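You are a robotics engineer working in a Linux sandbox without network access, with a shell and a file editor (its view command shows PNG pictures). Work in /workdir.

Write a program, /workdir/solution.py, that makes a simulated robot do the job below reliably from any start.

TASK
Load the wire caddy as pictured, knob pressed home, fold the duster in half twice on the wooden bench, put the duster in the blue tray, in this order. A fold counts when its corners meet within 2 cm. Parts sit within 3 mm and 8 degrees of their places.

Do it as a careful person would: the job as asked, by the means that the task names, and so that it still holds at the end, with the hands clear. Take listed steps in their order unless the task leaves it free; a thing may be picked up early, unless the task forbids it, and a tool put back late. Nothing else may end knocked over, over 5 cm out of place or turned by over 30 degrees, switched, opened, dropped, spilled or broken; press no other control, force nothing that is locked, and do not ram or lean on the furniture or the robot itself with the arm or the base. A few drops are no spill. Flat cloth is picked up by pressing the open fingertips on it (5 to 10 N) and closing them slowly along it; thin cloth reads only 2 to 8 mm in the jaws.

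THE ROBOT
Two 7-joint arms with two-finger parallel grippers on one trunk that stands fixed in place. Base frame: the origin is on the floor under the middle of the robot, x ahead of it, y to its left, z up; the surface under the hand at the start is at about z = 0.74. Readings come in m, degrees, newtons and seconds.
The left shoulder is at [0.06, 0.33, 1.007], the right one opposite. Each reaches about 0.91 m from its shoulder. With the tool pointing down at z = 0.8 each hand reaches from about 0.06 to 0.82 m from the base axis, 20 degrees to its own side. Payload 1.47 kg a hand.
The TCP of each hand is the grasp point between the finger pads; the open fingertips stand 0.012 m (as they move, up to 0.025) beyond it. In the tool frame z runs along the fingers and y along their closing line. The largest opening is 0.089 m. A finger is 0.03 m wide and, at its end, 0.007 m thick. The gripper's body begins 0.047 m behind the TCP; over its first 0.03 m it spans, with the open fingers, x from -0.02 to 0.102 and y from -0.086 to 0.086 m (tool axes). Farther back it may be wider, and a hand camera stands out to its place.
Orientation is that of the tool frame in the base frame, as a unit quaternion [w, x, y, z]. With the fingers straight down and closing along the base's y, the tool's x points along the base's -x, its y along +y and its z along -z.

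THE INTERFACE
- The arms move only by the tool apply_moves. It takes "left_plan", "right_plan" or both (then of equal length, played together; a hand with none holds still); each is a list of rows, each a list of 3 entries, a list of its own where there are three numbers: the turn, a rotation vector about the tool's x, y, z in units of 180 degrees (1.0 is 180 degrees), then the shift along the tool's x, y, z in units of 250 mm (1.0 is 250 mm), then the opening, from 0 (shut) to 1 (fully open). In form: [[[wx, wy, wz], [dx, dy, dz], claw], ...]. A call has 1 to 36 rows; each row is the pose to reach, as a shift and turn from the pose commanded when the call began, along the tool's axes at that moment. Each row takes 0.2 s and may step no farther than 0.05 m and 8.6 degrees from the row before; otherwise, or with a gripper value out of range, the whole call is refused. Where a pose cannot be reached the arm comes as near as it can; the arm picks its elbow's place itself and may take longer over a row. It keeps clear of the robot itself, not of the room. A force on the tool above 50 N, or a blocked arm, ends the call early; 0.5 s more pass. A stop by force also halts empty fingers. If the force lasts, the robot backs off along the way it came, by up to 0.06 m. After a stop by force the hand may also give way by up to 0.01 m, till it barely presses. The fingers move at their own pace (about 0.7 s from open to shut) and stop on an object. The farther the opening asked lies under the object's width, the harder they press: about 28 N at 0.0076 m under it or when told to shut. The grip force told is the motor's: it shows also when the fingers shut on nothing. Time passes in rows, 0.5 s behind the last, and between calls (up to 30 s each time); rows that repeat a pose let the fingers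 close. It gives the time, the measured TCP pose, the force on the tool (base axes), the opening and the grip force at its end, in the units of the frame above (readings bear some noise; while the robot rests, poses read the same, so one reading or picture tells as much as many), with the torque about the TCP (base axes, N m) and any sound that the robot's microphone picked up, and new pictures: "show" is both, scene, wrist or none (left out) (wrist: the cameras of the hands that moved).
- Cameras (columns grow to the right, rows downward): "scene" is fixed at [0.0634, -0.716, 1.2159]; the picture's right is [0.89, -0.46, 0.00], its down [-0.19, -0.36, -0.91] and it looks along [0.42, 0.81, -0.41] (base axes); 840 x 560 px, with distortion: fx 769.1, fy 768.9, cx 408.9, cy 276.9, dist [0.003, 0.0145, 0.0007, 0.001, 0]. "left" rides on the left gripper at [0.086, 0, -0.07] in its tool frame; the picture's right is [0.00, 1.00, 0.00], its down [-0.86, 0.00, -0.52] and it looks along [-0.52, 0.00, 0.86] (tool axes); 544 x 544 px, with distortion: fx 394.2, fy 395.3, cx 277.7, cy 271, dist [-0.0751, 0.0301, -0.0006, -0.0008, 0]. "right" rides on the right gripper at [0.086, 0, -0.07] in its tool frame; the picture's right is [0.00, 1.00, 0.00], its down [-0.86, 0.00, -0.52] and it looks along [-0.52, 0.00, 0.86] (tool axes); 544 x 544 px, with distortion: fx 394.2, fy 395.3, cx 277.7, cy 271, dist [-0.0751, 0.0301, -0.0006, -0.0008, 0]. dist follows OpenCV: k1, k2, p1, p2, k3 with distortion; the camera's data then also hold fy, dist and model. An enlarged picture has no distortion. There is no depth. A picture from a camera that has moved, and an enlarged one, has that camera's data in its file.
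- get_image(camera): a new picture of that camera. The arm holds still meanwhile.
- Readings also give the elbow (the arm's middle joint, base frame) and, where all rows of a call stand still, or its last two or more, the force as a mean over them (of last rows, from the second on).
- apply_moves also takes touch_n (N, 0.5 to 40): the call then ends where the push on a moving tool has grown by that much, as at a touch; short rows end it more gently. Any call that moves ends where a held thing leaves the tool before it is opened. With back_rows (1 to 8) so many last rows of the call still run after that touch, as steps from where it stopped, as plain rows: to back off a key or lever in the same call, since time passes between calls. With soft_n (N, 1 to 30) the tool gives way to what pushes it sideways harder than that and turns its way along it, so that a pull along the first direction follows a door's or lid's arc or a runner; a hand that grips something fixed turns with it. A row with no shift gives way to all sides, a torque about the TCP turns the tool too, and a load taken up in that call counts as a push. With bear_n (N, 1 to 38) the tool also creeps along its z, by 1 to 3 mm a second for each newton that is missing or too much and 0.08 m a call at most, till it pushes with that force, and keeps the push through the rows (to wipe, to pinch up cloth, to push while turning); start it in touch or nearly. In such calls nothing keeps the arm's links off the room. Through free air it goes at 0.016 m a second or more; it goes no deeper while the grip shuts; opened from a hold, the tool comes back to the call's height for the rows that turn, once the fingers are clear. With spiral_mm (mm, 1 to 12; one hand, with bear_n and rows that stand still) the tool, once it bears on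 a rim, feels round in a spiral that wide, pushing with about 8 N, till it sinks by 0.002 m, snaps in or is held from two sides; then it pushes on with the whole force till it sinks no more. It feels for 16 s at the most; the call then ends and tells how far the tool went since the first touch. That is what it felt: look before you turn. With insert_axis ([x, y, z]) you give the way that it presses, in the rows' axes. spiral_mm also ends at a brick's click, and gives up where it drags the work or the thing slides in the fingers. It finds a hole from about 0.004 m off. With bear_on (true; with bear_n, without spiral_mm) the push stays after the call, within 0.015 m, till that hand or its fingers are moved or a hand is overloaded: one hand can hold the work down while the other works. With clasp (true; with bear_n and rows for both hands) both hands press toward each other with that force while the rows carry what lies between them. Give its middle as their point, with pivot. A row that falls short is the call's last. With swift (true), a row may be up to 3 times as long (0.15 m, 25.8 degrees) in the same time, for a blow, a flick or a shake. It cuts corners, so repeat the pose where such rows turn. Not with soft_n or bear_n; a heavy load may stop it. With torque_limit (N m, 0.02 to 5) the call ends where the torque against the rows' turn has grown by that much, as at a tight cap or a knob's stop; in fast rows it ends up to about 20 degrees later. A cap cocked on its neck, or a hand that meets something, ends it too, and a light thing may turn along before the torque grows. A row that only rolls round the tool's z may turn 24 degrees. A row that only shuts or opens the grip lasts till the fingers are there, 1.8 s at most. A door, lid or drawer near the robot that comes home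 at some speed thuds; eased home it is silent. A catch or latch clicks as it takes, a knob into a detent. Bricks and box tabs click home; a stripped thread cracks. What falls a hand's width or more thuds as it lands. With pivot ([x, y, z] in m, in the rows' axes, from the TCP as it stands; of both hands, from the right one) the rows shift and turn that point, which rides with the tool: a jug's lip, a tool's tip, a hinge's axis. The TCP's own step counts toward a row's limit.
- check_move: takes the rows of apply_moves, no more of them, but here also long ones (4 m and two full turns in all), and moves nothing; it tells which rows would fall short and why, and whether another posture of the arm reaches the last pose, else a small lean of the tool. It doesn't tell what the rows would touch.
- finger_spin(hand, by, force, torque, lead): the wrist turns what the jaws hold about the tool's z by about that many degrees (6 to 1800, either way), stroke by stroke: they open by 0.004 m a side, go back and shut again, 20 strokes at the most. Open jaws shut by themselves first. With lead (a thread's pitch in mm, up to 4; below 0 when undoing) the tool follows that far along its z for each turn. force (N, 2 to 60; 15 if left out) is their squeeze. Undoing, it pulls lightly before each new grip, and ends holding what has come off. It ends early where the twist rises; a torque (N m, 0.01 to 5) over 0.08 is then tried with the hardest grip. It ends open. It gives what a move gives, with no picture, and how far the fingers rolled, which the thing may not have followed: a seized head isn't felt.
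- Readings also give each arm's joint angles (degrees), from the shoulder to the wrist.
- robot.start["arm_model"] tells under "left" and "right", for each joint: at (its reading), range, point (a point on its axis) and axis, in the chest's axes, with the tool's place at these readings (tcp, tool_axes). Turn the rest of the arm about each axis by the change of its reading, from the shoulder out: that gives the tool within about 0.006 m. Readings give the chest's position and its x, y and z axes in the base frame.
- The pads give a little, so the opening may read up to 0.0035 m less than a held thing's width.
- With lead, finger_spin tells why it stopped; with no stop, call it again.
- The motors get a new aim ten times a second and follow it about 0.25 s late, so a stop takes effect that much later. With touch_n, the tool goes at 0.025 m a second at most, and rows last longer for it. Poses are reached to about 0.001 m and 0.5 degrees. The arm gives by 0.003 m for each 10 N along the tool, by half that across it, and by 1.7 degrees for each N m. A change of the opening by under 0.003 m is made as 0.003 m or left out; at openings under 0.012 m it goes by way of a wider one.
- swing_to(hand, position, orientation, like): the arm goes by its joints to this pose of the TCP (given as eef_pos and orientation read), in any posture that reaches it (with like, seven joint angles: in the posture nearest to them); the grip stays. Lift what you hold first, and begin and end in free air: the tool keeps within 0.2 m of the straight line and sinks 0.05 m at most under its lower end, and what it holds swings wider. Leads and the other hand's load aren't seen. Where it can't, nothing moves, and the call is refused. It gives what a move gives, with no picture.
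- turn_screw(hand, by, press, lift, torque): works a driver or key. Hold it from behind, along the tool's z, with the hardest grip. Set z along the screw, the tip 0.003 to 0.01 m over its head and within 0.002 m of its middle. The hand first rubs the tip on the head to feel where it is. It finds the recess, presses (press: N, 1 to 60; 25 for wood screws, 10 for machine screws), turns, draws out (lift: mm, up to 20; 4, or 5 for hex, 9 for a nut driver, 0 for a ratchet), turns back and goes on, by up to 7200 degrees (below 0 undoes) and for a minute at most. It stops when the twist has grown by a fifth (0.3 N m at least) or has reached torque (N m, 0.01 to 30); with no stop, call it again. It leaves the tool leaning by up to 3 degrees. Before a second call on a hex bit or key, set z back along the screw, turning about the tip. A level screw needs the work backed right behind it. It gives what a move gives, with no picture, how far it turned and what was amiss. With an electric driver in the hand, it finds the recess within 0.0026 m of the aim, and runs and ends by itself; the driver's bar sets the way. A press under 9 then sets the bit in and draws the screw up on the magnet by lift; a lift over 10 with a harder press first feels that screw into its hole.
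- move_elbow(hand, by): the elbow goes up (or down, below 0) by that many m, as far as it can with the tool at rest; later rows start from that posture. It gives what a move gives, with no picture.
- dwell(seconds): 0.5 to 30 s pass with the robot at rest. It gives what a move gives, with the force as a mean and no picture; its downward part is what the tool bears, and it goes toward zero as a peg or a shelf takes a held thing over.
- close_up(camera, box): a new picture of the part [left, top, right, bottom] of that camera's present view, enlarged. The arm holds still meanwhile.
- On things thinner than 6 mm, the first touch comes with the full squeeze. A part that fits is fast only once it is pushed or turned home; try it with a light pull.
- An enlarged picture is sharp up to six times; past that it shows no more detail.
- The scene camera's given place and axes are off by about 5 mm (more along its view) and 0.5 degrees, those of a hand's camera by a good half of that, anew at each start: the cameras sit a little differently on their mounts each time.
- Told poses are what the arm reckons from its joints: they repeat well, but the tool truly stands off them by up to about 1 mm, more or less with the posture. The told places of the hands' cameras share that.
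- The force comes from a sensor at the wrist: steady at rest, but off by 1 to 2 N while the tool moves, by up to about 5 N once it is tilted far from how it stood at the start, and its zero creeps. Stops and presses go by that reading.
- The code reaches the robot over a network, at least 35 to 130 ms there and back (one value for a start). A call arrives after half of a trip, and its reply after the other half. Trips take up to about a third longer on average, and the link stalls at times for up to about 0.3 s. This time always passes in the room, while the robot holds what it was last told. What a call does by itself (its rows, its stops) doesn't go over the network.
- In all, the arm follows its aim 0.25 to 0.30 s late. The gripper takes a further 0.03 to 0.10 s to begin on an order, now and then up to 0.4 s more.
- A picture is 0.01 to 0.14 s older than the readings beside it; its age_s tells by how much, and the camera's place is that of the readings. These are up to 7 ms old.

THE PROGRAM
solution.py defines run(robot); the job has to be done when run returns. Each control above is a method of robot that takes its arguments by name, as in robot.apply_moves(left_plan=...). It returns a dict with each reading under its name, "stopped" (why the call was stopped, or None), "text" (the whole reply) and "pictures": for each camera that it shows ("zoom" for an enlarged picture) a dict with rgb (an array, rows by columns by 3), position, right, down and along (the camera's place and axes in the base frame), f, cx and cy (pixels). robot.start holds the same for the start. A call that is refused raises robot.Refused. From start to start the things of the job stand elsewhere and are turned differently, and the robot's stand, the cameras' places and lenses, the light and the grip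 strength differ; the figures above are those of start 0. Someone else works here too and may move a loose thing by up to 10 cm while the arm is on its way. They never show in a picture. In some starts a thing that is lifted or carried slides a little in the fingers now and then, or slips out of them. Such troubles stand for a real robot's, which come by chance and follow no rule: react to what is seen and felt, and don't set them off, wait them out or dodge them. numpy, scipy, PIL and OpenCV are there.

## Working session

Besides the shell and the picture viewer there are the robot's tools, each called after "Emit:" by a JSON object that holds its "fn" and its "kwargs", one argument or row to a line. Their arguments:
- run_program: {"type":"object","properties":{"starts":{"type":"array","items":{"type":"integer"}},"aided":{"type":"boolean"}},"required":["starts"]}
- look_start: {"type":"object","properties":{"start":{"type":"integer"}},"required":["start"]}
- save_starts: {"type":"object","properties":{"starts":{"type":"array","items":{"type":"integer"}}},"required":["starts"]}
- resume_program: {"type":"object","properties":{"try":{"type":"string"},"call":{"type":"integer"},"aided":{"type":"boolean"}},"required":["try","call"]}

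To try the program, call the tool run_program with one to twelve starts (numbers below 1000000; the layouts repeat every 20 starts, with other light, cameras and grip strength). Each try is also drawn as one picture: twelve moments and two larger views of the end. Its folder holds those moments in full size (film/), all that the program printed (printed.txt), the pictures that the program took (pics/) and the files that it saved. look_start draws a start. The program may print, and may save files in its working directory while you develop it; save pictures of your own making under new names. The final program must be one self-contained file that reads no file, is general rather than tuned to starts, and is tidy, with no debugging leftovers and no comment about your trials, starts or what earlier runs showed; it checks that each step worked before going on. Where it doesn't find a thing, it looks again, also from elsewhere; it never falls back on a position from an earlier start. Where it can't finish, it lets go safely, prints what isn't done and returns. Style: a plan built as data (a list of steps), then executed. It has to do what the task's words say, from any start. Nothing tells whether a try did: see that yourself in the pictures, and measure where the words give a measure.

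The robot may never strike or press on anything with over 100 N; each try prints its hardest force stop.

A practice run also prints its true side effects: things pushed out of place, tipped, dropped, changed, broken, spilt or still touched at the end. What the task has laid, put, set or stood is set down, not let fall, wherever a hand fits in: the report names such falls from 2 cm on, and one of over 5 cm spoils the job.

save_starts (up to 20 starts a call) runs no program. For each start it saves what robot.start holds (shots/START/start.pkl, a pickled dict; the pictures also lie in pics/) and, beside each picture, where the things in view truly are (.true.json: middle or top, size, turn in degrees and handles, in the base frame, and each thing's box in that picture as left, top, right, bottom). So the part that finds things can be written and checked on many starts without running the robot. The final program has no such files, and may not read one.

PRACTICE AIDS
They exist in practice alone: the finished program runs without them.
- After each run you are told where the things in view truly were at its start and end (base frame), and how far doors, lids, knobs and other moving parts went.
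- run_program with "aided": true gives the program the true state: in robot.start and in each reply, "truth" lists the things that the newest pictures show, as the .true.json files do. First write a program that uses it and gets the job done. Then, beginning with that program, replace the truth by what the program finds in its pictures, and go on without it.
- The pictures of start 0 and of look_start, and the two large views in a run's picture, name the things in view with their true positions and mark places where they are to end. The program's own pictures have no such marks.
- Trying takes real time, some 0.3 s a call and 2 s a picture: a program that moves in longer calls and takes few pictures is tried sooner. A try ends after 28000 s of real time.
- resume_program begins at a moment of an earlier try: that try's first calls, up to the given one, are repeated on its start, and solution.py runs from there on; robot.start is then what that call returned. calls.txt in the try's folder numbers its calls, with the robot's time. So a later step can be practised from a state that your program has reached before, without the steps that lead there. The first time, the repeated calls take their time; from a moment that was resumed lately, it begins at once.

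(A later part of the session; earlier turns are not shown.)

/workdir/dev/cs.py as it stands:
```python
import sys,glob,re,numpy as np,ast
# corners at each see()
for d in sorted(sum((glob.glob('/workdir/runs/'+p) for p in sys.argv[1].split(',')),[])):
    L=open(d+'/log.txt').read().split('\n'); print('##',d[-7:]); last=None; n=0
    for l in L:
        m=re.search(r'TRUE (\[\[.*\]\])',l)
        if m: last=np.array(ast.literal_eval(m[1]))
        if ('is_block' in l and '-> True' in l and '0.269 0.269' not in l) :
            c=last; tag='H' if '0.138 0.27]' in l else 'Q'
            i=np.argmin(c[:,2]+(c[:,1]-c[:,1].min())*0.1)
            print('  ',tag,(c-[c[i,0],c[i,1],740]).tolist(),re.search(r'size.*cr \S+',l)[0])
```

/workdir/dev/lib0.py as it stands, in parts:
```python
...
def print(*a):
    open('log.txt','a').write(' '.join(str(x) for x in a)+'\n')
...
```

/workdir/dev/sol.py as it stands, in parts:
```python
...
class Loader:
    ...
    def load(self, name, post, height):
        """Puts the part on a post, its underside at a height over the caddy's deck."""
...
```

```bash
cd /workdir/dev; tail -45 ../runs/020_start89/log.txt | cut -c1-260; python3 cs.py '020*'
```

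```text
  91.2 fold_once -> None
  91.2 === STEP duster folded twice real 355
  94.4    mv r <330.4 -471.1 1018.5 y170 l0.4,0.2> F[0.0, 0.4, -0.1] w36.4  
  97.5    mv l <409.9 -36.3 1096.9 y180 l-0.0,-21.2> F[0.2, 0.0, -0.1] w88.8  
  97.5   V16 left TRUE [[339, 98, 745], [340, -169, 745], [336, -168, 751], [334, 92, 752]] 0.5 0.76
  97.5 see 2 -> Cloth (401.3 -35.6 0.0 h0.5 l0.0,0.0) size [139. 271.] sides [138. 137. 270. 268.] area 0.0365 cr 0.000
  97.5 is_block Cloth (401.3 -35.6 0.0 h0.5 l0.0,0.0) size [139. 271.] sides [138. 137. 270. 268.] area 0.0365 cr 0.000 [0.138 0.27] -> True
 100.9    mv l <387.5 85.9 827.4 y-179 l-9.3,-0.1> F[-0.3, 0.3, 0.4] w50.0  
 100.9   V17 left TRUE [[339, 98, 745], [340, -169, 745], [336, -168, 751], [334, 92, 752]] 0.5 0.76
 100.9 shows_in V17 -> True
 102.2    mv l <388.3 84.9 792.7 y-180 l-9.2,-0.2> F[-0.6, 0.1, 0.1] w50.0  
 104.1    mv l <388.4 86.6 767.4 y-179 l-9.2,-0.2> F[-0.7, 0.7, 0.5] w50.0 {'touch_n': 12} 
 104.1 come_down -> None
 105.2    fg l <388.5 86.7 767.0 y-179 l-8.8,-0.2> F[-2.3, 2.4, 8.2] w50.4 {'bear_n': 6} 
 110.0    fg l <388.3 74.8 766.7 y-180 l-28.2,-0.2> F[-1.7, 3.4, 7.2] w9.2  
 110.0 scoop -> None
 113.1    mv l <390.1 -92.4 845.4 y180 l7.1,0.1> F[0.0, 0.2, -0.4] w8.4   left hand out of reach, approached as fa:row 12 (row 12: joint 1 at its end (1 is at the shoulder); short by 0.014 m and 2.0 degrees)
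 113.1      OFF left <389.7 -103.5 840.7 y-180 l9.4,0.1> [175.5 -70.3 -92.2 98.8 -70.3 92.1 93] 
 113.1   V18 left TRUE [[355, -63, 831], [340, -168, 745], [336, -167, 751], [353, -72, 845]] 0.26 0.845
 113.1 edge_shift [0.3902, -0.1702, 0.0] 0
 114.3    mv l <389.8 -92.0 845.0 y-180 l6.9,0.2> F[-0.1, -0.3, -0.3] w8.4   left hand out of reach, approached as fa:row 1 (row 1: joint 1 at its end (1 is at the shoulder); short by 0.01 m and 2.0 degrees)
 114.3      OFF left <390.0 -136.6 785.2 y-180 l22.0,0.2> [175.3 -70.2 -92.2 99 -70.2 91.9 93] 
 114.3 !! fold_over SETBACK the left hand does not reach [ 0.39 -0.14  0.79]
 115.6    mv l <389.9 -91.7 795.7 y-180 l6.9,0.2> F[0.0, -0.4, 1.0] w8.4  
 117.3    fg l <389.9 -91.3 795.4 y-180 l6.9,0.3> F[-0.1, -0.1, 0.0] w36.4  
 118.4    mv l <391.9 -92.4 808.1 y-180 l6.9,0.3> F[0.0, -0.1, 0.1] w36.4   left hand out of reach, approached as fa:row 2 (row 2: joint 1 at its end (1 is at the shoulder); short by 0.013 m and 0.0 degrees)
 118.4      OFF left <390.1 -97.3 900.0 y-180 l6.9,0.3> [175.3 -81.6 -88.6 99.5 -80.6 96.8 95.5] 
 118.4 !! FAILED Setback('the left hand does not reach [ 0.39 -0.14  0.79]')
 118.4 === STEP duster folded twice real 446
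 120.9    mv l <344.2 -35.2 1096.2 y-180 l0.0,-21.1> F[0.5, -0.1, -0.2] w88.8  
 120.9   V19 left TRUE [[339, -56, 774], [340, -169, 744], [336, -168, 750], [334, -82, 796]] 0.26 0.796
 120.9 see 2 -> Cloth (396.7 -100.8 0.0 h-0.8 l0.0,0.0) size [149. 141.] sides [138. 136. 138. 141.] area 0.0193 cr 0.126
 125.6    mv l <397.1 -129.2 832.1 y179 l4.0,-0.4> F[-0.2, -0.4, 0.1] w40.0  
 125.6   V20 left TRUE [[339, -56, 774], [340, -169, 744], [336, -168, 750], [334, -82, 796]] 0.26 0.796
 125.6 shows_in V20 -> True
 127.0    mv l <397.2 -127.5 795.2 y179 l4.4,0.2> F[-0.1, 0.0, 0.1] w40.0  
 128.8    mv l <397.1 -128.6 780.8 y179 l3.9,-0.0> F[0.5, -0.1, 1.7] w40.0 {'touch_n': 7} stopped in row 5 (left hand): the force on the tool changed by as much as was asked; the c
 128.8 come_down -> None
 131.9    fg l <396.8 -111.8 776.7 y179 l3.9,-0.4> F[-0.8, 0.7, 6.8] w0.0 {'bear_n': 7} 
 131.9 !! pinch SETBACK the duster is not in the fingers
 134.6    fg l <396.7 -112.3 778.7 y179 l4.0,-0.3> F[-0.8, -0.8, 1.9] w36.0  
 137.7    mv l <396.6 -113.1 893.5 y179 l4.0,-0.4> F[-0.1, 0.0, 0.3] w36.0  
 137.7      OFF left <396.5 -115.8 900.0 y179 l4.0,-0.3> [92.4 30.6 -46.9 98.2 21.1 64.4 38.5] 
 137.7 !! FAILED Setback('the duster is not in the fingers')
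 137.7 === END real 502
## start80
   H [[-3, 266, 6], [0, 0, 4], [-2, -3, 11], [-7, 258, 11]] size [139. 273.] sides [137. 136. 271. 272.] area 0.0367 cr 0.000
   H [[-12, 264, 3], [0, 0, 5], [0, -4, 10], [-16, 261, 8]] size [139. 273.] sides [138. 134. 271. 271.] area 0.0363 cr 0.000
   Q [[6, 0, 24], [0, 0, 3], [0, -4, 8], [4, -14, 21]] size [138. 145.] sides [135. 136. 135. 142.] area 0.0187 cr 0.000
   Q [[6, -12, 25], [0, 0, 7], [4, -13, 9], [6, -25, 18]] size [135. 146.] sides [131. 133. 134. 144.] area 0.0182 cr 0.000
## start81
   H [[-9, 266, 6], [0, 0, 6], [0, -4, 11], [-17, 253, 9]] size [141. 278.] sides [138. 136. 274. 275.] area 0.0371 cr 0.000
## start83
   H [[-4, 266, 5], [0, 0, 4], [-5, 0, 9], [-5, 260, 11]] size [139. 272.] sides [137. 135. 271. 268.] area 0.0364 cr 0.000
## start84
   H [[-10, 267, 5], [0, 0, 5], [-2, -2, 11], [-15, 258, 14]] size [139. 274.] sides [138. 137. 272. 271.] area 0.0369 cr 0.000
## start85
   H [[-1, 265, 5], [0, 0, 7], [2, -4, 11], [-4, 256, 10]] size [138. 275.] sides [138. 133. 273. 270.] area 0.0361 cr 0.000
   H [[-9, 264, 3], [0, 0, 7], [3, -4, 11], [-12, 263, 8]] size [137. 274.] sides [136. 134. 272. 271.] area 0.0364 cr 0.000
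   Q [[5, -4, 26], [0, 0, 3], [3, -4, 8], [6, -18, 19]] size [139. 145.] sides [138. 134. 133. 143.] area 0.0186 cr 0.000
   Q [[0, -10, 30], [0, 0, 8], [6, -12, 12], [2, -21, 22]] size [136. 142.] sides [134. 133. 132. 140.] area 0.0181 cr 0.000
## start86
   H [[-5, 266, 5], [0, 0, 5], [0, -4, 11], [-10, 257, 10]] size [139. 273.] sides [137. 134. 271. 271.] area 0.0364 cr 0.000
   H [[-10, 265, 5], [0, 0, 5], [0, -4, 10], [-14, 261, 8]] size [139. 271.] sides [137. 133. 270. 270.] area 0.0362 cr 0.000
   Q [[7, 3, 23], [0, 0, 3], [0, -4, 9], [4, -13, 20]] size [137. 145.] sides [135. 136. 134. 144.] area 0.0186 cr 0.000
   Q [[3, 3, 26], [0, 0, 7], [3, -7, 11], [2, -13, 19]] size [131. 140.] sides [131. 131. 130. 138.] area 0.0175 cr 0.000
## start88
   H [[-8, 267, 6], [0, 0, 5], [-3, 1, 10], [-11, 262, 12]] size [139. 272.] sides [137. 137. 271. 267.] area 0.0366 cr 0.000
## start89
   H [[-1, 267, 5], [0, 0, 5], [-4, 1, 11], [-6, 261, 12]] size [139. 271.] sides [138. 137. 270. 268.] area 0.0365 cr 0.000
## start92
   H [[1, 267, 6], [0, 0, 5], [-1, -3, 12], [0, 258, 14]] size [138. 275.] sides [137. 136. 273. 271.] area 0.0366 cr 0.000
## start96
   H [[-5, 268, 3], [0, 0, 7], [-1, 1, 13], [-7, 261, 8]] size [139. 272.] sides [137. 134. 271. 268.] area 0.0363 cr 0.000
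```

```bash
cd /workdir/dev; cat src/50_caddy.py
```

```text
# ---------------------------------------------------------------- loading the caddy

LOADER = "left"
TRAVEL_Z = 0.890
FINGER_ROOM = 0.014
HOVER = 0.055
PRESS_HOME = 34
STEEPEST = 65
ASKEW = 13
BENCH_LOOKOUTS = [(0.51, 0.37), (0.55, 0.15), (0.50, 0.58), (0.62, 0.37)]


def hand_boxes(width):
    """The fingers, the gripper's body and the wrist behind it, as boxes in the tool frame."""
    span = 0.042 + width / 2
    return finger_boxes(width) + [((-0.02, -span, -0.077), (0.102, span, -0.047)),
                                  ((-0.05, -0.075, -0.25), (0.115, 0.075, -0.077))]


class Loader:
    """Puts the parts on the caddy with one hand."""

    def __init__(self, rig):
        self.rig, self.jig = rig, None
        self.places, self.sightings = {}, {name: [] for name in PARTS}
        self.loaded = set()
        self.cloth = np.zeros((0, 3))

    # ---- looking

    def look(self):
        return self.rig.look(LOADER, board=self.jig and self.jig.board)

    def look_from_above(self, xy, distance=0.42, yaw=-90):
        self.rig.opening[LOADER] = FULL_WIDTH
        self.rig.move(LOADER, *self.rig.way_over(LOADER, camera_over(point(xy, BOARD_Z), distance, yaw, 8), TRAVEL_Z))
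        return self.look()

    def find_jig(self):
        for xy in BENCH_LOOKOUTS:
            view = self.look_from_above(xy, 0.48)
            caddy = find_caddy(view, xy)
            if caddy is not None:
                self.jig = Jig(caddy)
                self.survey(self.look_from_above(self.jig.board.at - X * 0.02))
                self.measure_caddy()
                return
        raise Setback("the caddy is not in sight")

    def post_axes(self):
        """The hand's axes at the posts: it closes across the caddy, its camera toward +y."""
        angle = heading(self.jig.caddy.axes[:, 0])
        return tool_axes(-90 + wrap(2 * (angle + 90)) / 2)

    def measure_caddy(self):
        """Fits the caddy from close by, in the posture in which the hand will load it."""
        self.rig.travel(LOADER, Pose(self.jig.on_post(0, POST_TOPS[0] + 0.035), self.post_axes()), TRAVEL_Z)
        view = self.rig.look(LOADER)
        seed = slide_onto_edges(view, caddy_shape, self.jig.caddy, 0.006)[1]
        caddy = fit_shape([view], caddy_shape, seed, [0.004, 0.004, 0.0015], LEVEL + [1.5])
        if rate(view, caddy_shape, caddy) < 0.4:
            raise Setback("the caddy is not where it was seen")
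        self.jig = Jig(caddy)

    def note(self, name, view, middle, half):
        """Looks for the part round a point, and notes its pose if the view shows it."""
        pose = PARTS[name].find(view, middle, half, self.jig, self.sightings[name][-2:])
        if pose is not None:
            self.places[name] = pose
            self.sightings[name].append((view, pose))
        return pose

    def survey(self, view):
        """Notes where the view shows the loose parts and the duster."""
        for name in PARTS:
            if name not in self.loaded:
                self.note(name, view, self.jig.board.at, 0.36)
        plan = Map(view, self.jig.board.at, 0.36, BENCH_Z + 0.012, 0.004)
        self.cloth = plan.points[cv2.morphologyEx(np.uint8(plan.of(painted(view, "duster")) > 0.5),
                                                  cv2.MORPH_OPEN, plan.disc(0.004)) > 0]
        for name, pose in self.places.items():
            self.cloth = self.cloth[length(self.cloth - pose.at) > 0.036 * (name == "yellow reel")]

    def locate(self, name):
        """Where the part is, looking over the board and round it if that is not known."""
        for offset, yaw in (((-0.02, 0), -90), ((-0.02, -0.17), -90), ((-0.02, 0.17), -90), ((0.08, 0), -180)):
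            if name in self.places:
                break
            self.survey(self.look_from_above(self.jig.board.at[:2] + offset, yaw=yaw))
        if name not in self.places:
            raise Setback(f"the {name} is not in sight")
        return self.places[name]

    # ---- choosing grips

    def fixtures(self, but=None):
        """Points on the rigid things that stand up from the bench, and on the space of the leaflet behind them."""
        back = self.jig.caddy.at[0] + 0.06
        leaflet = [[back + 0.36 * z, self.jig.caddy.at[1] - y, BENCH_Z + z]
                   for y in np.arange(0, 0.5, 0.02) for z in np.arange(0, 0.27, 0.02)]
        parts = [pose.out(PARTS[name].cloud) for name, pose in self.places.items() if name != but]
        return np.concatenate([self.jig.posts, self.jig.edge, leaflet] + parts)

    def obstacles(self, but):
        return np.concatenate([self.fixtures(but), self.cloth])

    def clearance(self, hand, width, obstacles):
        """The least room round the hand, or how far it would go into something."""
        boxes = hand_boxes(width)
        near = hand.into(obstacles[length(obstacles - hand.at) < 0.26])
        room = min(box_distance(near, low, high).min(initial=1) for low, high in boxes)
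        tip, gap = tip_reach(width - FINGER_ROOM), width / 2
        low_points = [[x, s * y, tip] for x in (-FINGER_HALF, 0, FINGER_HALF) for s in (1, -1)
                      for y in (gap - FINGER_ROOM / 2, gap + 0.009)]
        low_points = hand.out(np.concatenate([low_points] + [box_corners(*box) for box in boxes[4:]]))
        above = (low_points[:, 2] - self.jig.floor(low_points, 0.0015)).min()
        return room if above > 0.001 else min(room, above - 0.002)

    def grips(self, name, pose):
        """Hand poses that could take the part, each with a cost."""
        part = PARTS[name]
        reach = tip_reach(part.width)
        if pose.tilt > 50:
            yaw = heading(-pose.axes[:, 2]) if pose.tilt < 150 else -90
            ends = (yaw,) if name == "knob" else (yaw, yaw + 180)
            below = part.radius if pose.tilt < 150 else part.height / 2
            for axes in (turn(Z * end) @ turn(Y * -dip) @ DOWN for end in ends for dip in (15, 0)):
                for depth in (0.55 * below, 0.3 * below):
                    for offset in (0.004, 0, 0.008, -0.004, -0.008):
                        yield (Pose(pose.at + axes @ [offset, 0, depth - reach], axes),
                               0.3 * abs(offset - 0.004) - 0.6 * depth - 0.004 * abs(axes[2, 0]))
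            return
        lean = lean_of(pose.axes[:, 2]) * (pose.tilt > 5)
        yaws = heading(pose.axes[:, 0]) + np.array([0, 180]) if name == "top bar" else range(-90, -450, -15)
        stances = [(tool_axes(yaw, lean), 0) for yaw in yaws]
        if pose.tilt > 12:
            stances += [(tool_axes(heading(lean) + way + skew), 0.004 + 0.001 * (way < 0))
                        for way in (90, -90) for skew in (0, 8, -8)]
        for axes, cost in stances:
            for lift in (0.0035, 0.006, 0.009):
                for offset in (0, 0.0035, -0.0035, 0.007, -0.007):
                    hand = Pose(pose.at + axes @ [offset, 0, part.height / 2 - lift - reach], axes)
                    yield hand, cost + 0.4 * abs(offset) + 0.6 * lift + abs(wrist_yaw(LOADER, hand) + 90) * 1e-5

    def best_grip(self, name, pose):
        obstacles, width = self.obstacles(name), PARTS[name].width + FINGER_ROOM
        grips = [(hand, cost + 0.05 * (not wrist_free(LOADER, hand))
                  + max(strain(LOADER, hand), strain(LOADER, along_fingers(hand, -HOVER))))
                 for hand, cost in self.grips(name, pose)]
        best, best_merit = None, -np.inf
        for hand, cost in sorted(grips, key=lambda grip: grip[1]):
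            if 0.006 - cost > best_merit:
                room = self.clearance(hand, width, obstacles)
                merit = min(room, 0.006) + 3 * min(room, 0) - cost
                if merit > best_merit:
                    best, best_merit = hand, merit
        return best

    # ---- taking and putting down

    def take(self, name):
        """Grips the part and lifts it. Gives its pose in the tool frame."""
        part, rig = PARTS[name], self.rig
        rig.opening[LOADER] = FULL_WIDTH
        grip = self.best_grip(name, self.locate(name))
        for _ in range(4):
            hover = along_fingers(grip, -HOVER)
            close = rig.is_at(LOADER, hover, 0.03)
            rig.travel(LOADER, hover, 0 if close else TRAVEL_Z)
            pose = self.note(name, self.look(), self.places.pop(name).at, 0.13)
            if pose is None:
                raise Setback(f"the {name} is no longer where it was")
            grip = self.best_grip(name, pose)
            if rig.is_at(LOADER, along_fingers(grip, -HOVER), 0.021):
                break
        rig.opening[LOADER] = part.width + FINGER_ROOM
        rig.move(LOADER, along_fingers(grip, -0.8 * HOVER), along_fingers(grip, -part.height - 0.008), step=0.015)
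        rig.move(LOADER, grip, step=0.005, touch_n=5)
        del self.places[name]
        if not rig.is_at(LOADER, grip, 0.005):
            raise Setback(f"the fingers met something beside the {name}")
        rig.fingers({LOADER: [part.width + 0.006, part.width, part.width - 0.006] + [part.width - 0.011] * 2})
        if not self.holds(name):
            raise Setback(f"the fingers did not close on the {name}")
        held, self.sightings[name] = rig.pose(LOADER).inverse() * pose, []
        rig.move(LOADER, rig.pose(LOADER).moved(Z * 0.015), rig.pose(LOADER).at_height(TRAVEL_Z), step=0.02)
        return Pose(held.at * [1, 0, 1], held.axes)

    def holds(self, name):
        return -0.0065 < self.rig.width(LOADER) - PARTS[name].width < 0.0025

    def measure_hold(self, name, held):
        """Where the part now sits between the fingers."""
        part = PARTS[name]
        if not self.holds(name):
            raise Setback(f"the {name} slipped out of the fingers")
        view = self.rig.look(LOADER, holding=True)
        shifts = np.arange(-0.012, 0.0121, 0.001)
        seeds = [view.tool * Pose(held.at + [x, 0, z], turn(Y * angle) @ held.axes)
                 for angle in (0, -7, 7, -15, 15) for x in shifts for z in shifts[::2]]
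        seeds = sorted(seeds, key=lambda seed: -rate(view, part.shape, seed))[:4] + [view.tool * held]
        poses = [fit_shape([view], part.shape, seed, [0.003, 0.0006, 0.003], [1.5, 5, 1.5], view.tool.axes,
                           (8, 6, 4, 3, 3)) for seed in seeds]
        best = max(poses, key=lambda pose: rate(view, part.shape, pose))
        if not part.shows(view, best):
            raise Setback(f"the {name} does not show between the fingers")
        return view.tool.inverse() * best

    def hand_for(self, name, held, at, axes):
        """The hand pose, nearest to these axes, that brings the held part upright to a point."""
        axes = turn(-lean_of(axes @ held.axes[:, 2])) @ axes
        if name == "top bar":
            skew = heading(axes @ held.axes[:, 0]) - heading(self.jig.caddy.axes[:, 0])
            axes = turn(Z * -wrap(2 * skew) / 2) @ axes
        return Pose(at - axes @ held.at, axes)

    def let_go(self, width):
        self.rig.fingers({LOADER: [min(FULL_WIDTH, width + extra) for extra in (-0.002, 0.002, 0.006, FINGER_ROOM)]})
        hand = self.rig.pose(LOADER)
        clear = along_fingers(hand, -0.03)
        self.rig.move(LOADER, clear, clear.at_height(max(TRAVEL_Z, clear.at[2])), step=0.025)

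    def set_down(self, name, held):
        """Stands the held part on a free piece of the board, as upright as the hand can."""
        part, rig, obstacles = PARTS[name], self.rig, self.obstacles(name)
        slant = np.degrees(np.arctan2(held.axes[0, 2], -held.axes[2, 2]))
        slant = STEEPEST if abs(slant) > 50 else max(slant, -20)
        choices = []
        for spot in (self.jig.board.out([x, y, 0]) for x in np.arange(-0.09, 0.091, 0.03)
                     for y in np.arange(-0.01, 0.111, 0.03)):
            for yaw in (-90, -270, -135, -225, -180) if abs(slant) > 10 else (-90,):
                axes = turn(Z * yaw) @ turn(Y * slant) @ DOWN
                points = held.out(part.cloud) @ axes.T
                hand = Pose(point(spot - axes @ held.at, BOARD_Z - points[:, 2].min()), axes)
                free = length(obstacles[:, None, :2] - (hand.at + points)[::5, :2]).min()
                room = self.clearance(hand.moved(Z * 0.006), part.width + FINGER_ROOM, obstacles)
                choices.append((min(free, 0.035) + 3 * min(room, 0.015) - 0.05 * length(spot - self.jig.board.at), hand))
        choices = [hand for _, hand in sorted(choices, key=lambda choice: -choice[0])[:12]]
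        hand = next((hand for hand in choices if rig.reaches(LOADER, *rig.way_over(LOADER, hand, TRAVEL_Z))), choices[0])
        rig.move(LOADER, *rig.way_over(LOADER, hand.moved(Z * 0.022), TRAVEL_Z))
        rig.move(LOADER, hand.moved(Z * -0.004), step=0.004, touch_n=3)
        if self.holds(name):
            self.places[name] = Pose(point(rig.pose(LOADER).out(held.at), BOARD_Z + part.height / 2))
        self.let_go(part.width)

    # ---- threading on

    def lower_onto(self, name, held, seat, post_top):
        """Slides the held part down its post. True if it has come to its seat, or for the knob onto the tip."""
        rig, part = self.rig, PARTS[name]
        goal = self.hand_for(name, held, seat, self.post_axes())
        rise = post_top + part.height / 2 - seat[2]
        rig.move(LOADER, goal.moved(Z * (rise + 0.006)), step=0.015)
        rest, rig.sounds = rig.force(LOADER), ""
        for _ in range(5):
            if not self.holds(name):
                raise Setback(f"the {name} slipped out of the fingers")
            rig.move(LOADER, rig.pose(LOADER).at_height(goal.at[2] - 0.002), step=0.005, touch_n=7)
            left = rig.pose(LOADER).at[2] - goal.at[2]
            if left < (rise - 0.002 if name == "knob" else 0.004):
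                return True
            push = (rig.force(LOADER) - rest) * [1, 1, 0]
            if length(push) > 1.5 and left < rise - 0.001:
                rig.move(LOADER, rig.pose(LOADER).moved(push * 0.00015 + unit(push) * 0.0003))
            else:
                rig.fingers({LOADER: [rig.opening[LOADER]] * 2}, bear_n=9, spiral_mm=4)
        rig.move(LOADER, rig.pose(LOADER).at_height(goal.at[2] + rise + 0.015), step=0.01)
        return False

    def put_on(self, name, held, post, seat):
        """Carries the held part to its post and leaves it there. False if it had to be set down again."""
        part = PARTS[name]
        post_top = self.jig.on_post(post, POST_TOPS[post])[2]
        over = point(seat, self.jig.on_post(0, POST_TOPS[0])[2] + 0.022 + part.height / 2)
        self.rig.travel(LOADER, self.hand_for(name, held, over, self.post_axes()), TRAVEL_Z)
        for _ in range(3):
            held = self.measure_hold(name, held)
            if held.tilt < 180 - ASKEW:
                break
            if self.lower_onto(name, held, seat, post_top):
                self.let_go(part.width)
                return True
        self.set_down(name, held)
        return False

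    def rise_over(self, name, seat):
        """How high over its seat the hand's camera shows the part, which has to be on its post."""
        part = PARTS[name]
        self.rig.opening[LOADER] = FULL_WIDTH
        self.rig.travel(LOADER, Pose(point(seat, TRAVEL_Z), self.post_axes()), TRAVEL_Z)
        view = self.look()
        poses = [fit_shape([view], part.shape, Pose(seat + Z * rise, self.jig.caddy.axes), [0.001, 0.001, 0.002], [2, 2, 1])
                 for rise in (0, 0.003, 0.006, 0.009)]
        best = max(poses, key=lambda pose: rate(view, part.shape, pose))
        if not part.shows(view, best) or length((best.at - seat)[:2]) > 0.0035:
            raise Setback(f"the {name} is not on its post")
        self.places[name] = best
        return best.at[2] - seat[2]

    def load(self, name, post, height):
        """Puts the part on a post, its underside at a height over the caddy's deck."""
        seat = self.jig.on_post(post, CADDY_DECK + height + PARTS[name].height / 2)
        for _ in range(4):
            held = self.take(name)
            if held.tilt < 180 - ASKEW:
                self.set_down(name, held)
            elif self.put_on(name, held, post, seat):
                break
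        if self.rise_over(name, seat) > (0.012 if name == "knob" else 0.0045):
            raise Setback(f"the {name} has not gone down to its seat")
        self.loaded.add(name)

    def press_knob(self):
        """Presses the knob down onto the bar with the shut fingers, till it is heard to snap or seen to be home."""
        rig = self.rig
        seat = self.jig.on_post(0, CADDY_DECK + 2 * REEL_HEIGHT + Bar.height + KNOB_HEIGHT / 2)
        home = Pose(seat + Z * (KNOB_HEIGHT / 2 + tip_reach(0)), self.post_axes())
        rig.opening[LOADER] = 0
        rig.travel(LOADER, home.moved(Z * 0.02), TRAVEL_Z + 0.01)
        for depth in (0.016, 0.020):
            rig.move(LOADER, home.moved(Z * -depth), step=0.003, touch_n=PRESS_HOME)
            rig.move(LOADER, home.moved(Z * (0.02 + depth)), step=0.02)
            snapped = "snap" in rig.sounds or "click" in rig.sounds
            if snapped:
                break
        if self.rise_over("knob", seat) > (0.005 if snapped else 0.002):
            raise Setback("the knob is not home")

    def recover(self):
        """After a setback: puts down what the hand still holds and lifts the hand clear."""
        rig = self.rig
        if rig.width(LOADER) > rig.opening[LOADER] + 0.004:
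            rig.move(LOADER, *rig.way_over(LOADER, Pose(point(self.jig.board.at, 0.83), self.post_axes()), TRAVEL_Z))
            rig.move(LOADER, rig.pose(LOADER).at_height(BOARD_Z + 0.024), step=0.005, touch_n=3)
        self.let_go(rig.width(LOADER))
```

```bash
cd /workdir/runs/020_start89; ls; head -c 1500 calls.txt; grep -n "OFF" log.txt | cut -c1-200; cd ..; grep -h OFF 020*/log.txt 016*/log.txt| grep -o '\[.*\]' | awk '{print}' | head -60; python3 - <<'E'
import pickle
s=pickle.load(open('/workdir/shots/0/start.pkl','rb'))
for side in('left','right'):
    m=s['arm_model'][side]
    print(side, m if not isinstance(m,dict) else {k:(v if k!='joints' else None) for k,v in m.items()})
    for j in m.get('joints',[]): print(j)
E
```

```text
calls.txt
film
film.png
log.txt
pics
printed.txt
solution.py
views.pkl
1 3.9 s swing_to
2 4.0 s get_image
3 6.5 s swing_to
4 6.7 s get_image
5 7.8 s apply_moves
6 7.9 s get_image
7 10.3 s apply_moves
8 10.4 s get_image
9 16.0 s apply_moves
10 16.1 s get_image
11 19.1 s apply_moves
12 20.8 s apply_moves
13 20.9 s get_image
14 23.3 s apply_moves
15 26.6 s apply_moves
16 26.7 s get_image
17 32.1 s apply_moves
18 32.2 s get_image
19 32.4 s get_image
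20 33.7 s apply_moves
21 35.7 s apply_moves
22 43.4 s apply_moves
23 48.3 s apply_moves
24 54.1 s apply_moves
25 55.8 s apply_moves
26 58.1 s apply_moves
27 61.8 s apply_moves
28 65.0 s apply_moves
29 65.1 s get_image
30 65.5 s get_image
31 70.9 s apply_moves
32 71.0 s get_image
33 71.2 s get_image
34 72.4 s apply_moves
35 74.3 s apply_moves
36 77.4 s apply_moves
37 80.6 s apply_moves
38 80.7 s get_image
39 81.0 s get_image
40 87.2 s apply_moves
41 88.9 s apply_moves
42 91.2 s apply_moves
43 94.4 s apply_moves
44 97.5 s apply_moves
45 97.6 s get_image
46 100.9 s apply_moves
47 101.0 s get_image
48 102.2 s apply_moves
49 104.1 s apply_moves
50 105.2 s apply_moves
51 108.1 s apply_moves
52 110.0 s apply_moves
53 113.1 s apply_moves
54 113.3 s get_image
55 114.3 s apply_moves
56 115.6 s apply_moves
57 117.3 s apply_moves
58 118.4 s apply_moves
59 120.9 s apply_moves
60 121.0 s get_image
61 125.6 s apply_moves
62 125.7 s get_image
63 127.0 s apply_moves
64 128.8 s apply_moves
65 131.9 s apply_moves
66 134.6 s apply_moves
67 137.7 s apply_moves
43:  48.3      OFF right <283.1 -139.4 1018.0 y90 l0.0,0.0> [33 -36.6 5.7 141.1 3.7 76 126.5] 
44:  48.3      OFF left <283.1 62.6 1018.0 y-90 l0.0,0.0> [-5.6 -37.4 44.1 131.7 25.3 78.7 116.8] 
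70:  80.6      OFF left <397.9 59.2 835.6 y-91 l-0.4,-15.6> [-13.1 0.5 53.7 145.3 -24.3 24.7 150.5] 
71:  80.6      OFF right <397.8 -135.4 835.5 y89 l-0.2,-15.5> [33.4 -7.6 -2.4 155 -23.5 21.4 142.9] 
97: 113.1      OFF left <389.7 -103.5 840.7 y-180 l9.4,0.1> [175.5 -70.3 -92.2 98.8 -70.3 92.1 93] 
101: 114.3      OFF left <390.0 -136.6 785.2 y-180 l22.0,0.2> [175.3 -70.2 -92.2 99 -70.2 91.9 93] 
106: 118.4      OFF left <390.1 -97.3 900.0 y-180 l6.9,0.3> [175.3 -81.6 -88.6 99.5 -80.6 96.8 95.5] 
122: 137.7      OFF left <396.5 -115.8 900.0 y179 l4.0,-0.3> [92.4 30.6 -46.9 98.2 21.1 64.4 38.5] 
[46.8 -19.3 14.5 128.1 5.2 70.7 148.7]
[-8.5 -65 25.5 149.6 22.9 93 94]
[-11.7 -30.5 45.9 167.4 33.3 28.1 93.9]
[57 4.1 -4.1 140.3 -25.5 28.5 164.6]
[52.9 2.5 -5.1 135.9 -7.9 48.9 54.3]
[69.1 -16.5 -57.6 167.6 24.8 16.7 -7.6]
[3.2 -47.7 37.4 139 26.7 83.5 116.7]
[-12.9 -21.4 60.8 158.8 18.2 23 122.7]
[-5.4 -14.5 51.1 157 1.4 21.4 133.4]
[20.7 -1.5 14.9 156.5 59.2 20.7 -16.4]
[14 -24.1 13.2 156.7 37.6 42.3 2.6]
[42.5 -16.4 3 126.1 0.9 70.8 134.9]
[-14 -38.6 36.7 135.3 22.1 78.8 101.4]
[-21 -2.1 46.6 148.7 -15.6 19.9 128.9]
[53.5 8.6 -15.1 135.7 -17.6 25.3 145]
[22.8 22.7 23.1 110.7 -18.6 56.6 56.4]
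[-0.6 10.9 19.9 141 40.2 27.1 -18]
[-2.6 -5.7 16.8 139 32.4 46.2 -9]
[34.7 -29.8 10 136.2 5.6 73.7 131.8]
[-8.2 -44.8 38.9 137 26.6 82.1 107.5]
[37.3 -29.5 8.3 136.1 4.2 73.8 133]
[-12.6 -48.1 40.7 137.3 29.2 84.2 103.9]
[-26.7 -10.5 64.6 152.2 0.1 20.5 129.6]
[40.4 -2.1 -4.1 148.6 -23.4 22.6 146.2]
[10.7 5.3 19.5 148.9 51.3 21 -13.5]
[7.3 -14.8 16.6 148.4 36.4 41.3 1.1]
[33.1 -27.3 2.3 134.9 1.2 72.9 125.2]
[-9.3 -27.4 44.4 126.9 20 74.8 116.6]
[-7.4 8.9 42.5 137.4 -32.9 27.2 151.6]
[39.4 0.4 -11.4 146.6 -19.8 20.7 136.7]
[70.2 35.5 -25.5 92.3 8.9 62.7 43.8]
[50.2 15.6 -19 135.8 55.6 27.4 -13.5]
[56.9 30.7 -9.5 96.5 -1.4 60.8 51.6]
[46.2 -18.4 15 127 5.3 71.2 148.7]
[-9 -65.3 25 149.8 22.6 93.2 93.2]
[-15.6 -29.8 46.6 165.2 32.8 32.2 91.8]
[57 4.9 -3.4 139 -24.8 29.3 164.7]
[29.8 3 17.4 136 -9.4 48.9 54.9]
[36.1 -9.6 -21.6 165.1 45.5 24.1 -24.2]
[19.5 -1 25.6 140.3 -7.6 48.1 53.2]
[-29.5 19.7 36.3 119.4 -12.3 48 136.1]
[44.6 -15.8 10 125.4 3.3 70.2 143.1]
[-12.3 -53.3 28.9 144.7 22.8 85.6 94.3]
[48.1 -15.1 7.4 124.8 2.2 70.5 144.7]
[-22.5 -19.9 52.7 161.3 23.7 19.3 99.6]
[60 7.9 -13.1 135.7 -20.1 27.9 153.8]
[56.5 11.2 -13.1 125.6 -5.2 50.8 48.6]
[56.6 1.2 -42.5 152.6 48.7 29 -27.6]
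[41.2 -22.4 -34.3 151.5 12.4 44.2 2]
[33 -36.6 5.7 141.1 3.7 76 126.5]
[-5.6 -37.4 44.1 131.7 25.3 78.7 116.8]
[-13.1 0.5 53.7 145.3 -24.3 24.7 150.5]
[33.4 -7.6 -2.4 155 -23.5 21.4 142.9]
[175.5 -70.3 -92.2 98.8 -70.3 92.1 93]
[175.3 -70.2 -92.2 99 -70.2 91.9 93]
[175.3 -81.6 -88.6 99.5 -80.6 96.8 95.5]
[92.4 30.6 -46.9 98.2 21.1 64.4 38.5]
[41.8 -15.1 4.1 124.7 1.6 70.7 135.2]
[-15.2 -40.7 35 137 22.5 79.1 98.2]
[-25.7 -3.6 50.1 150.1 -10.7 18.9 123.9]
left {'at': [-30.2, -23.51, 11.88, 117.8, 4.73, 85.27, 160.35], 'range': [[-175.0, 175.0], [-116.0, 118.0], [-175.0, 175.0], [-3.0, 181.0], [-175.0, 175.0], [-95.0, 178.0], [-175.0, 175.0]], 'point': [[0.06, 0.33, 0.0], [0.06, 0.33, 0.0], [-0.041, 0.2712, 0.2687], [0.0052, 0.2856, 0.2892], [0.3347, 0.3966, 0.3379], [0.3347, 0.3966, 0.3379], [0.4063, 0.4222, 0.2409]], 'axis': [[0.0, 0.0, -1.0], [-0.503, 0.8643, 0.0], [0.3447, 0.2006, -0.917], [-0.3291, 0.9407, 0.0821], [-0.9384, -0.3355, 0.0824], [-0.3366, 0.9416, -0.0001], [-0.0001, 0.0, 1.0]], 'slides': [False, False, False, False, False, False, False], 'tcp': [0.4063, 0.4222, 0.0911], 'tool_axes': [[-1.0, -0.0004, -0.0001], [-0.0004, 1.0, 0.0], [0.0001, 0.0, -1.0]]}
right {'at': [42.2, 18.12, 4.35, 82.19, -1.36, 79.84, -133.51], 'range': [[-175.0, 175.0], [-116.0, 118.0], [-175.0, 175.0], [-3.0, 181.0], [-175.0, 175.0], [-95.0, 178.0], [-175.0, 175.0]], 'point': [[0.06, -0.33, 0.0], [0.06, -0.33, 0.0], [0.1275, -0.2688, 0.2785], [0.1617, -0.2324, 0.2622], [0.4042, 0.0211, 0.2774], [0.4042, 0.0211, 0.2774], [0.4563, 0.0762, 0.1802]], 'axis': [[0.0, 0.0, 1.0], [-0.6717, 0.7409, 0.0], [0.2305, 0.2089, 0.9504], [-0.7232, 0.6902, 0.0236], [0.6763, 0.7147, -0.1782], [-0.7263, 0.6874, 0.0003], [-0.0015, -0.0011, -1.0]], 'slides': [False, False, False, False, False, False, False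], 'tcp': [0.4561, 0.0761, 0.0304], 'tool_axes': [[-1.0, -0.0016, 0.0015], [-0.0016, 1.0, -0.0011], [-0.0015, -0.0011, -1.0]]}
```

```bash
cd /workdir/dev; grep -n "Scoop\|_LAYERS" src_016/60_duster.py; sed -n '/def come_down/,/def release/p' src_016/60_duster.py; python3 cs.py '016*' | grep -v "^   H"
```

```text
140:Scoop = namedtuple("Scoop", "layers height bite tilt least")
141:TWO_LAYERS = Scoop(layers=2, height=0.009, bite=0.032, tilt=28, least=0.0055)
142:FOUR_LAYERS = Scoop(layers=3, height=0.016, bite=0.044, tilt=42, least=0.0078)
419:        self.scoop(cloth, "left", -cloth.frame.axes[:, 1], TWO_LAYERS)
442:        self.scoop(cloth, "right", cloth.frame.axes[:, 1], FOUR_LAYERS)
446:            self.holding(["right"], FOUR_LAYERS.least - 0.001)
    def come_down(self, cloth, hands, opening, layers, force):
        """Brings the open hands to their poses at the duster's edge, after a last look at it."""
        rig = self.rig
        self.park(*set(SHOULDERS) - set(hands))
        hovers = {side: hand.moved(Z * PINCH_HOVER) for side, hand in hands.items()}
        rig.opening.update({side: opening for side in hands})
        self.carry({side: [rig.pose(side).at_height(max(CLEAR_Z, rig.pose(side).at[2])), hover.at_height(CLEAR_Z), hover]
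                    for side, hover in hovers.items()}, ROW_STEP)
        if not all(rig.is_at(side, hover, 0.005) for side, hover in hovers.items()):
            self.carry({side: [hover] for side, hover in hovers.items()})
        for side, hover in hovers.items():
            if not rig.is_at(side, hover, 0.008):
                raise Setback(f"the {side} hand does not reach the duster")
            if not cloth.shows_in(rig.look(side), tips_of(hover), BENCH_Z + layers * LAYER):
                raise Setback("the duster is no longer where it was")
        self.carry({side: [hand.moved(Z * 0.025)] for side, hand in hands.items()}, 0.02)
        rig.play({side: [hand] for side, hand in hands.items()}, 0.005, touch_n=force)

    def pinch(self, cloth, grips):
        """Takes a single layer: the outer finger sweeps it against the inner one, which keeps its place."""
        self.come_down(cloth, {side: grip.hand for side, grip in grips.items()}, PINCH_OPENING, 1, PINCH_FORCE)
        widths = [PINCH_OPENING] * 2 + list(np.linspace(PINCH_OPENING, 0, 8)[1:]) + [0] * 2
        creep = {side: [grip.inward * (PINCH_OPENING - max(width, LAYER)) / 2 for width in widths]
                 for side, grip in grips.items()}
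        self.rig.fingers({side: widths for side in grips}, creep, bear_n=PINCH_FORCE)
        self.holding(grips)

    def scoop(self, cloth, side, inward, scoop):
        """Takes all layers of the folded duster together, near the middle of one end."""
        rig, ahead = self.rig, cloth.frame.axes[:, 0]
        stages = list(scoop_stages(cloth.rim(-inward, cloth.frame.at - ahead * 0.012), inward, heading(-ahead), scoop))
        self.come_down(cloth, {side: stages[0][0]}, stages[0][1], scoop.layers, 12)
        rig.apply({side + "_plan": [rig.row(side, *stage) for stage in stages[1:]]}, {})
        rig.fingers({side: [0.004, 0, 0]})
        self.holding([side], scoop.least)

    def release(self, sides, opening=0.036):
## start62
   Q [[-2, 10, 27], [0, 0, 3], [-2, 2, 11], [-1, -3, 23]] size [139. 141.] sides [138. 138. 134. 140.] area 0.0189 cr 0.000
   Q [[-3, 7, 27], [0, 0, 7], [0, -5, 13], [-1, -6, 22]] size [135. 138.] sides [133. 134. 129. 136.] area 0.0177 cr 0.000
## start67
   Q [[-6, 12, 25], [0, 0, 3], [-4, 5, 8], [-2, -2, 19]] size [140. 141.] sides [137. 139. 132. 140.] area 0.0187 cr 0.000
   Q [[-7, 13, 27], [0, 0, 7], [-3, -1, 13], [-2, -3, 21]] size [136. 139.] sides [133. 135. 130. 138.] area 0.0178 cr 0.000
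## start68
## start69
## start70
## start71
   Q [[0, 10, 22], [0, 0, 3], [-1, 2, 9], [-1, -2, 18]] size [139. 140.] sides [137. 136. 134. 139.] area 0.0186 cr 0.000
   Q [[-7, -1, 25], [0, 0, 7], [-5, -12, 9], [-6, -14, 17]] size [134. 140.] sides [132. 133. 131. 139.] area 0.0179 cr 0.000
## start73
   Q [[-6, 12, 25], [0, 0, 3], [-3, 3, 9], [-4, -2, 20]] size [141. 141.] sides [136. 140. 134. 140.] area 0.0188 cr 0.000
   Q [[-4, 11, 28], [0, 0, 7], [1, -3, 12], [-1, -4, 22]] size [135. 138.] sides [132. 135. 130. 136.] area 0.0177 cr 0.000
## start74
   Q [[-2, 9, 22], [0, 0, 4], [-2, 1, 9], [-2, -4, 22]] size [140. 143.] sides [138. 139. 135. 142.] area 0.0192 cr 0.000
   Q [[-4, 8, 25], [0, 0, 7], [0, -6, 13], [-1, -6, 25]] size [134. 138.] sides [132. 132. 130. 137.] area 0.0176 cr 0.000
## start75
   Q [[-4, 11, 25], [0, 0, 3], [-3, 4, 8], [-3, -2, 21]] size [138. 140.] sides [136. 137. 134. 139.] area 0.0186 cr 0.000
   Q [[-5, 11, 29], [0, 0, 7], [-1, 1, 13], [0, -2, 25]] size [135. 136.] sides [131. 134. 129. 135.] area 0.0174 cr 0.000
## start76
## start77
   Q [[-4, 8, 25], [0, 0, 4], [-6, 3, 8], [-5, -6, 20]] size [138. 143.] sides [135. 137. 135. 141.] area 0.0187 cr 0.004
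   Q [[-2, 7, 24], [4, 11, 7], [0, 0, 8], [-1, -6, 14]] size [133. 141.] sides [131. 132. 133. 140.] area 0.0179 cr 0.000
## start79
   Q [[-1, 8, 23], [0, 0, 3], [-3, 3, 8], [-2, -5, 19]] size [137. 142.] sides [137. 135. 134. 141.] area 0.0187 cr 0.000
   Q [[0, 6, 26], [0, 0, 7], [0, 2, 13], [-1, -7, 22]] size [133. 138.] sides [131. 132. 129. 137.] area 0.0174 cr 0.000
```

```bash
cd /workdir/runs; sed -n '/STEP duster in the tray/,$p' 020_start80/log.txt | cut -c1-200; sed -n '/STEP duster in the tray/,$p' 016_start60/log.txt | cut -c1-200
```

```text
 160.4 === STEP duster in the tray real 598
 162.2    mv l <290.5 129.9 1096.2 y180 l0.1,-20.9> F[0.4, -0.2, -0.3] w88.7  
 162.2   V24 left TRUE [[295, -1, 764], [289, -1, 743], [289, -5, 748], [293, -15, 761]] 0.27 0.772
 162.2 see 3 -> Cloth (350.5 59.4 0.0 h5.8 l0.0,0.0) size [138. 145.] sides [135. 136. 135. 142.] area 0.0187 cr 0.000
 162.2 is_block Cloth (350.5 59.4 0.0 h5.8 l0.0,0.0) size [138. 145.] sides [135. 136. 135. 142.] area 0.0187 cr 0.000 [0.135 0.137] -> True
 165.0    mv l <328.5 470.2 1020.5 y-150 l-0.2,-0.3> F[-0.1, -0.7, 0.3] w88.7  
 167.8    mv r <332.8 -196.9 1095.7 y180 l-0.0,-21.0> F[-0.3, 0.3, 0.1] w88.4  
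 167.8   V25 right TRUE [[295, -1, 764], [289, -1, 743], [289, -5, 748], [293, -15, 761]] 0.27 0.772
 167.8 find_tray [0.3882, -0.1953] -> (388.2 -195.3 744.0 h2.0 l0.0,0.0)
 171.9    mv r <343.9 0.1 829.1 y-174 l14.9,1.5> F[-0.3, 0.4, -0.1] w54.5  
 171.9   V26 right TRUE [[295, -1, 764], [289, -1, 743], [289, -5, 748], [293, -15, 761]] 0.27 0.772
 171.9 shows_in V26 -> True
 173.0    mv r <345.1 1.3 795.5 y-174 l15.0,1.4> F[0.0, 0.6, 0.0] w54.5  
 174.8    mv r <344.2 1.6 770.0 y-174 l15.2,1.4> F[0.1, 0.8, 1.3] w54.8 {'touch_n': 12} 
 174.8 come_down -> None
 175.9    fg r <344.1 1.5 769.5 y-174 l15.2,1.4> F[0.1, 0.9, 1.9] w54.8 {'bear_n': 3} 
 179.9    fg r <343.5 10.1 768.0 y-174 l41.6,4.4> F[-0.2, 0.1, 1.8] w14.8  
 179.9 scoop -> None
 182.1    mv r <343.2 50.6 908.0 y-174 l41.5,4.4> F[0.0, 0.2, -0.4] w14.8  
 184.7    mv r <375.8 -150.8 914.0 y-178 l36.2,1.3> F[-0.2, 0.4, -0.4] w14.8  
 184.7   V27 right TRUE [[328, -145, 925], [321, -150, 885], [326, -165, 900], [327, -167, 920]] 0.13 0.925
 184.7 find_tray [0.3882, -0.1953, 0.744] -> (391.2 -198.3 744.0 h4.0 l0.0,0.0)
 189.3    mv r <377.6 -242.8 778.6 y-178 l35.7,1.3> F[0.2, 0.5, 0.4] w14.8  
 191.1    fg r <377.5 -236.0 783.1 y-178 l35.7,1.3> F[0.0, 0.6, 0.0] w29.6  
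 192.9    fg r <377.6 -235.9 783.1 y-178 l35.8,1.3> F[0.0, 0.5, 0.2] w29.9  
 195.1    mv r <378.4 -265.5 900.8 y-178 l35.7,1.3> F[0.0, 0.3, -0.3] w29.9  
 195.1 put_in_tray -> None
 195.1 === STEP duster seen folded in the tray, hands clear real 736
 196.9    mv r <332.8 -195.7 1096.2 y180 l0.3,-21.2> F[-0.3, 0.8, 0.4] w88.7  
 196.9   V28 right TRUE [[326, -252, 765], [320, -240, 747], [324, -253, 749], [326, -265, 758]] 0.28 0.775
 196.9 find_tray [0.3882, -0.1953] -> (388.2 -195.3 744.0 h2.0 l0.0,0.0)
 196.9 is_block Cloth (386.4 -187.1 0.0 h3.6 l0.0,0.0) size [135. 146.] sides [131. 133. 134. 144.] area 0.0182 cr 0.000 [0.135 0.137] -> True
 200.5    mv r <330.4 -469.3 1021.4 y170 l-0.2,0.1> F[0.0, 0.3, 0.0] w88.7  
 200.5 check_tray -> None
 200.5 === END real 745sed: can't read 016_start60/log.txt: No such file or directory
```

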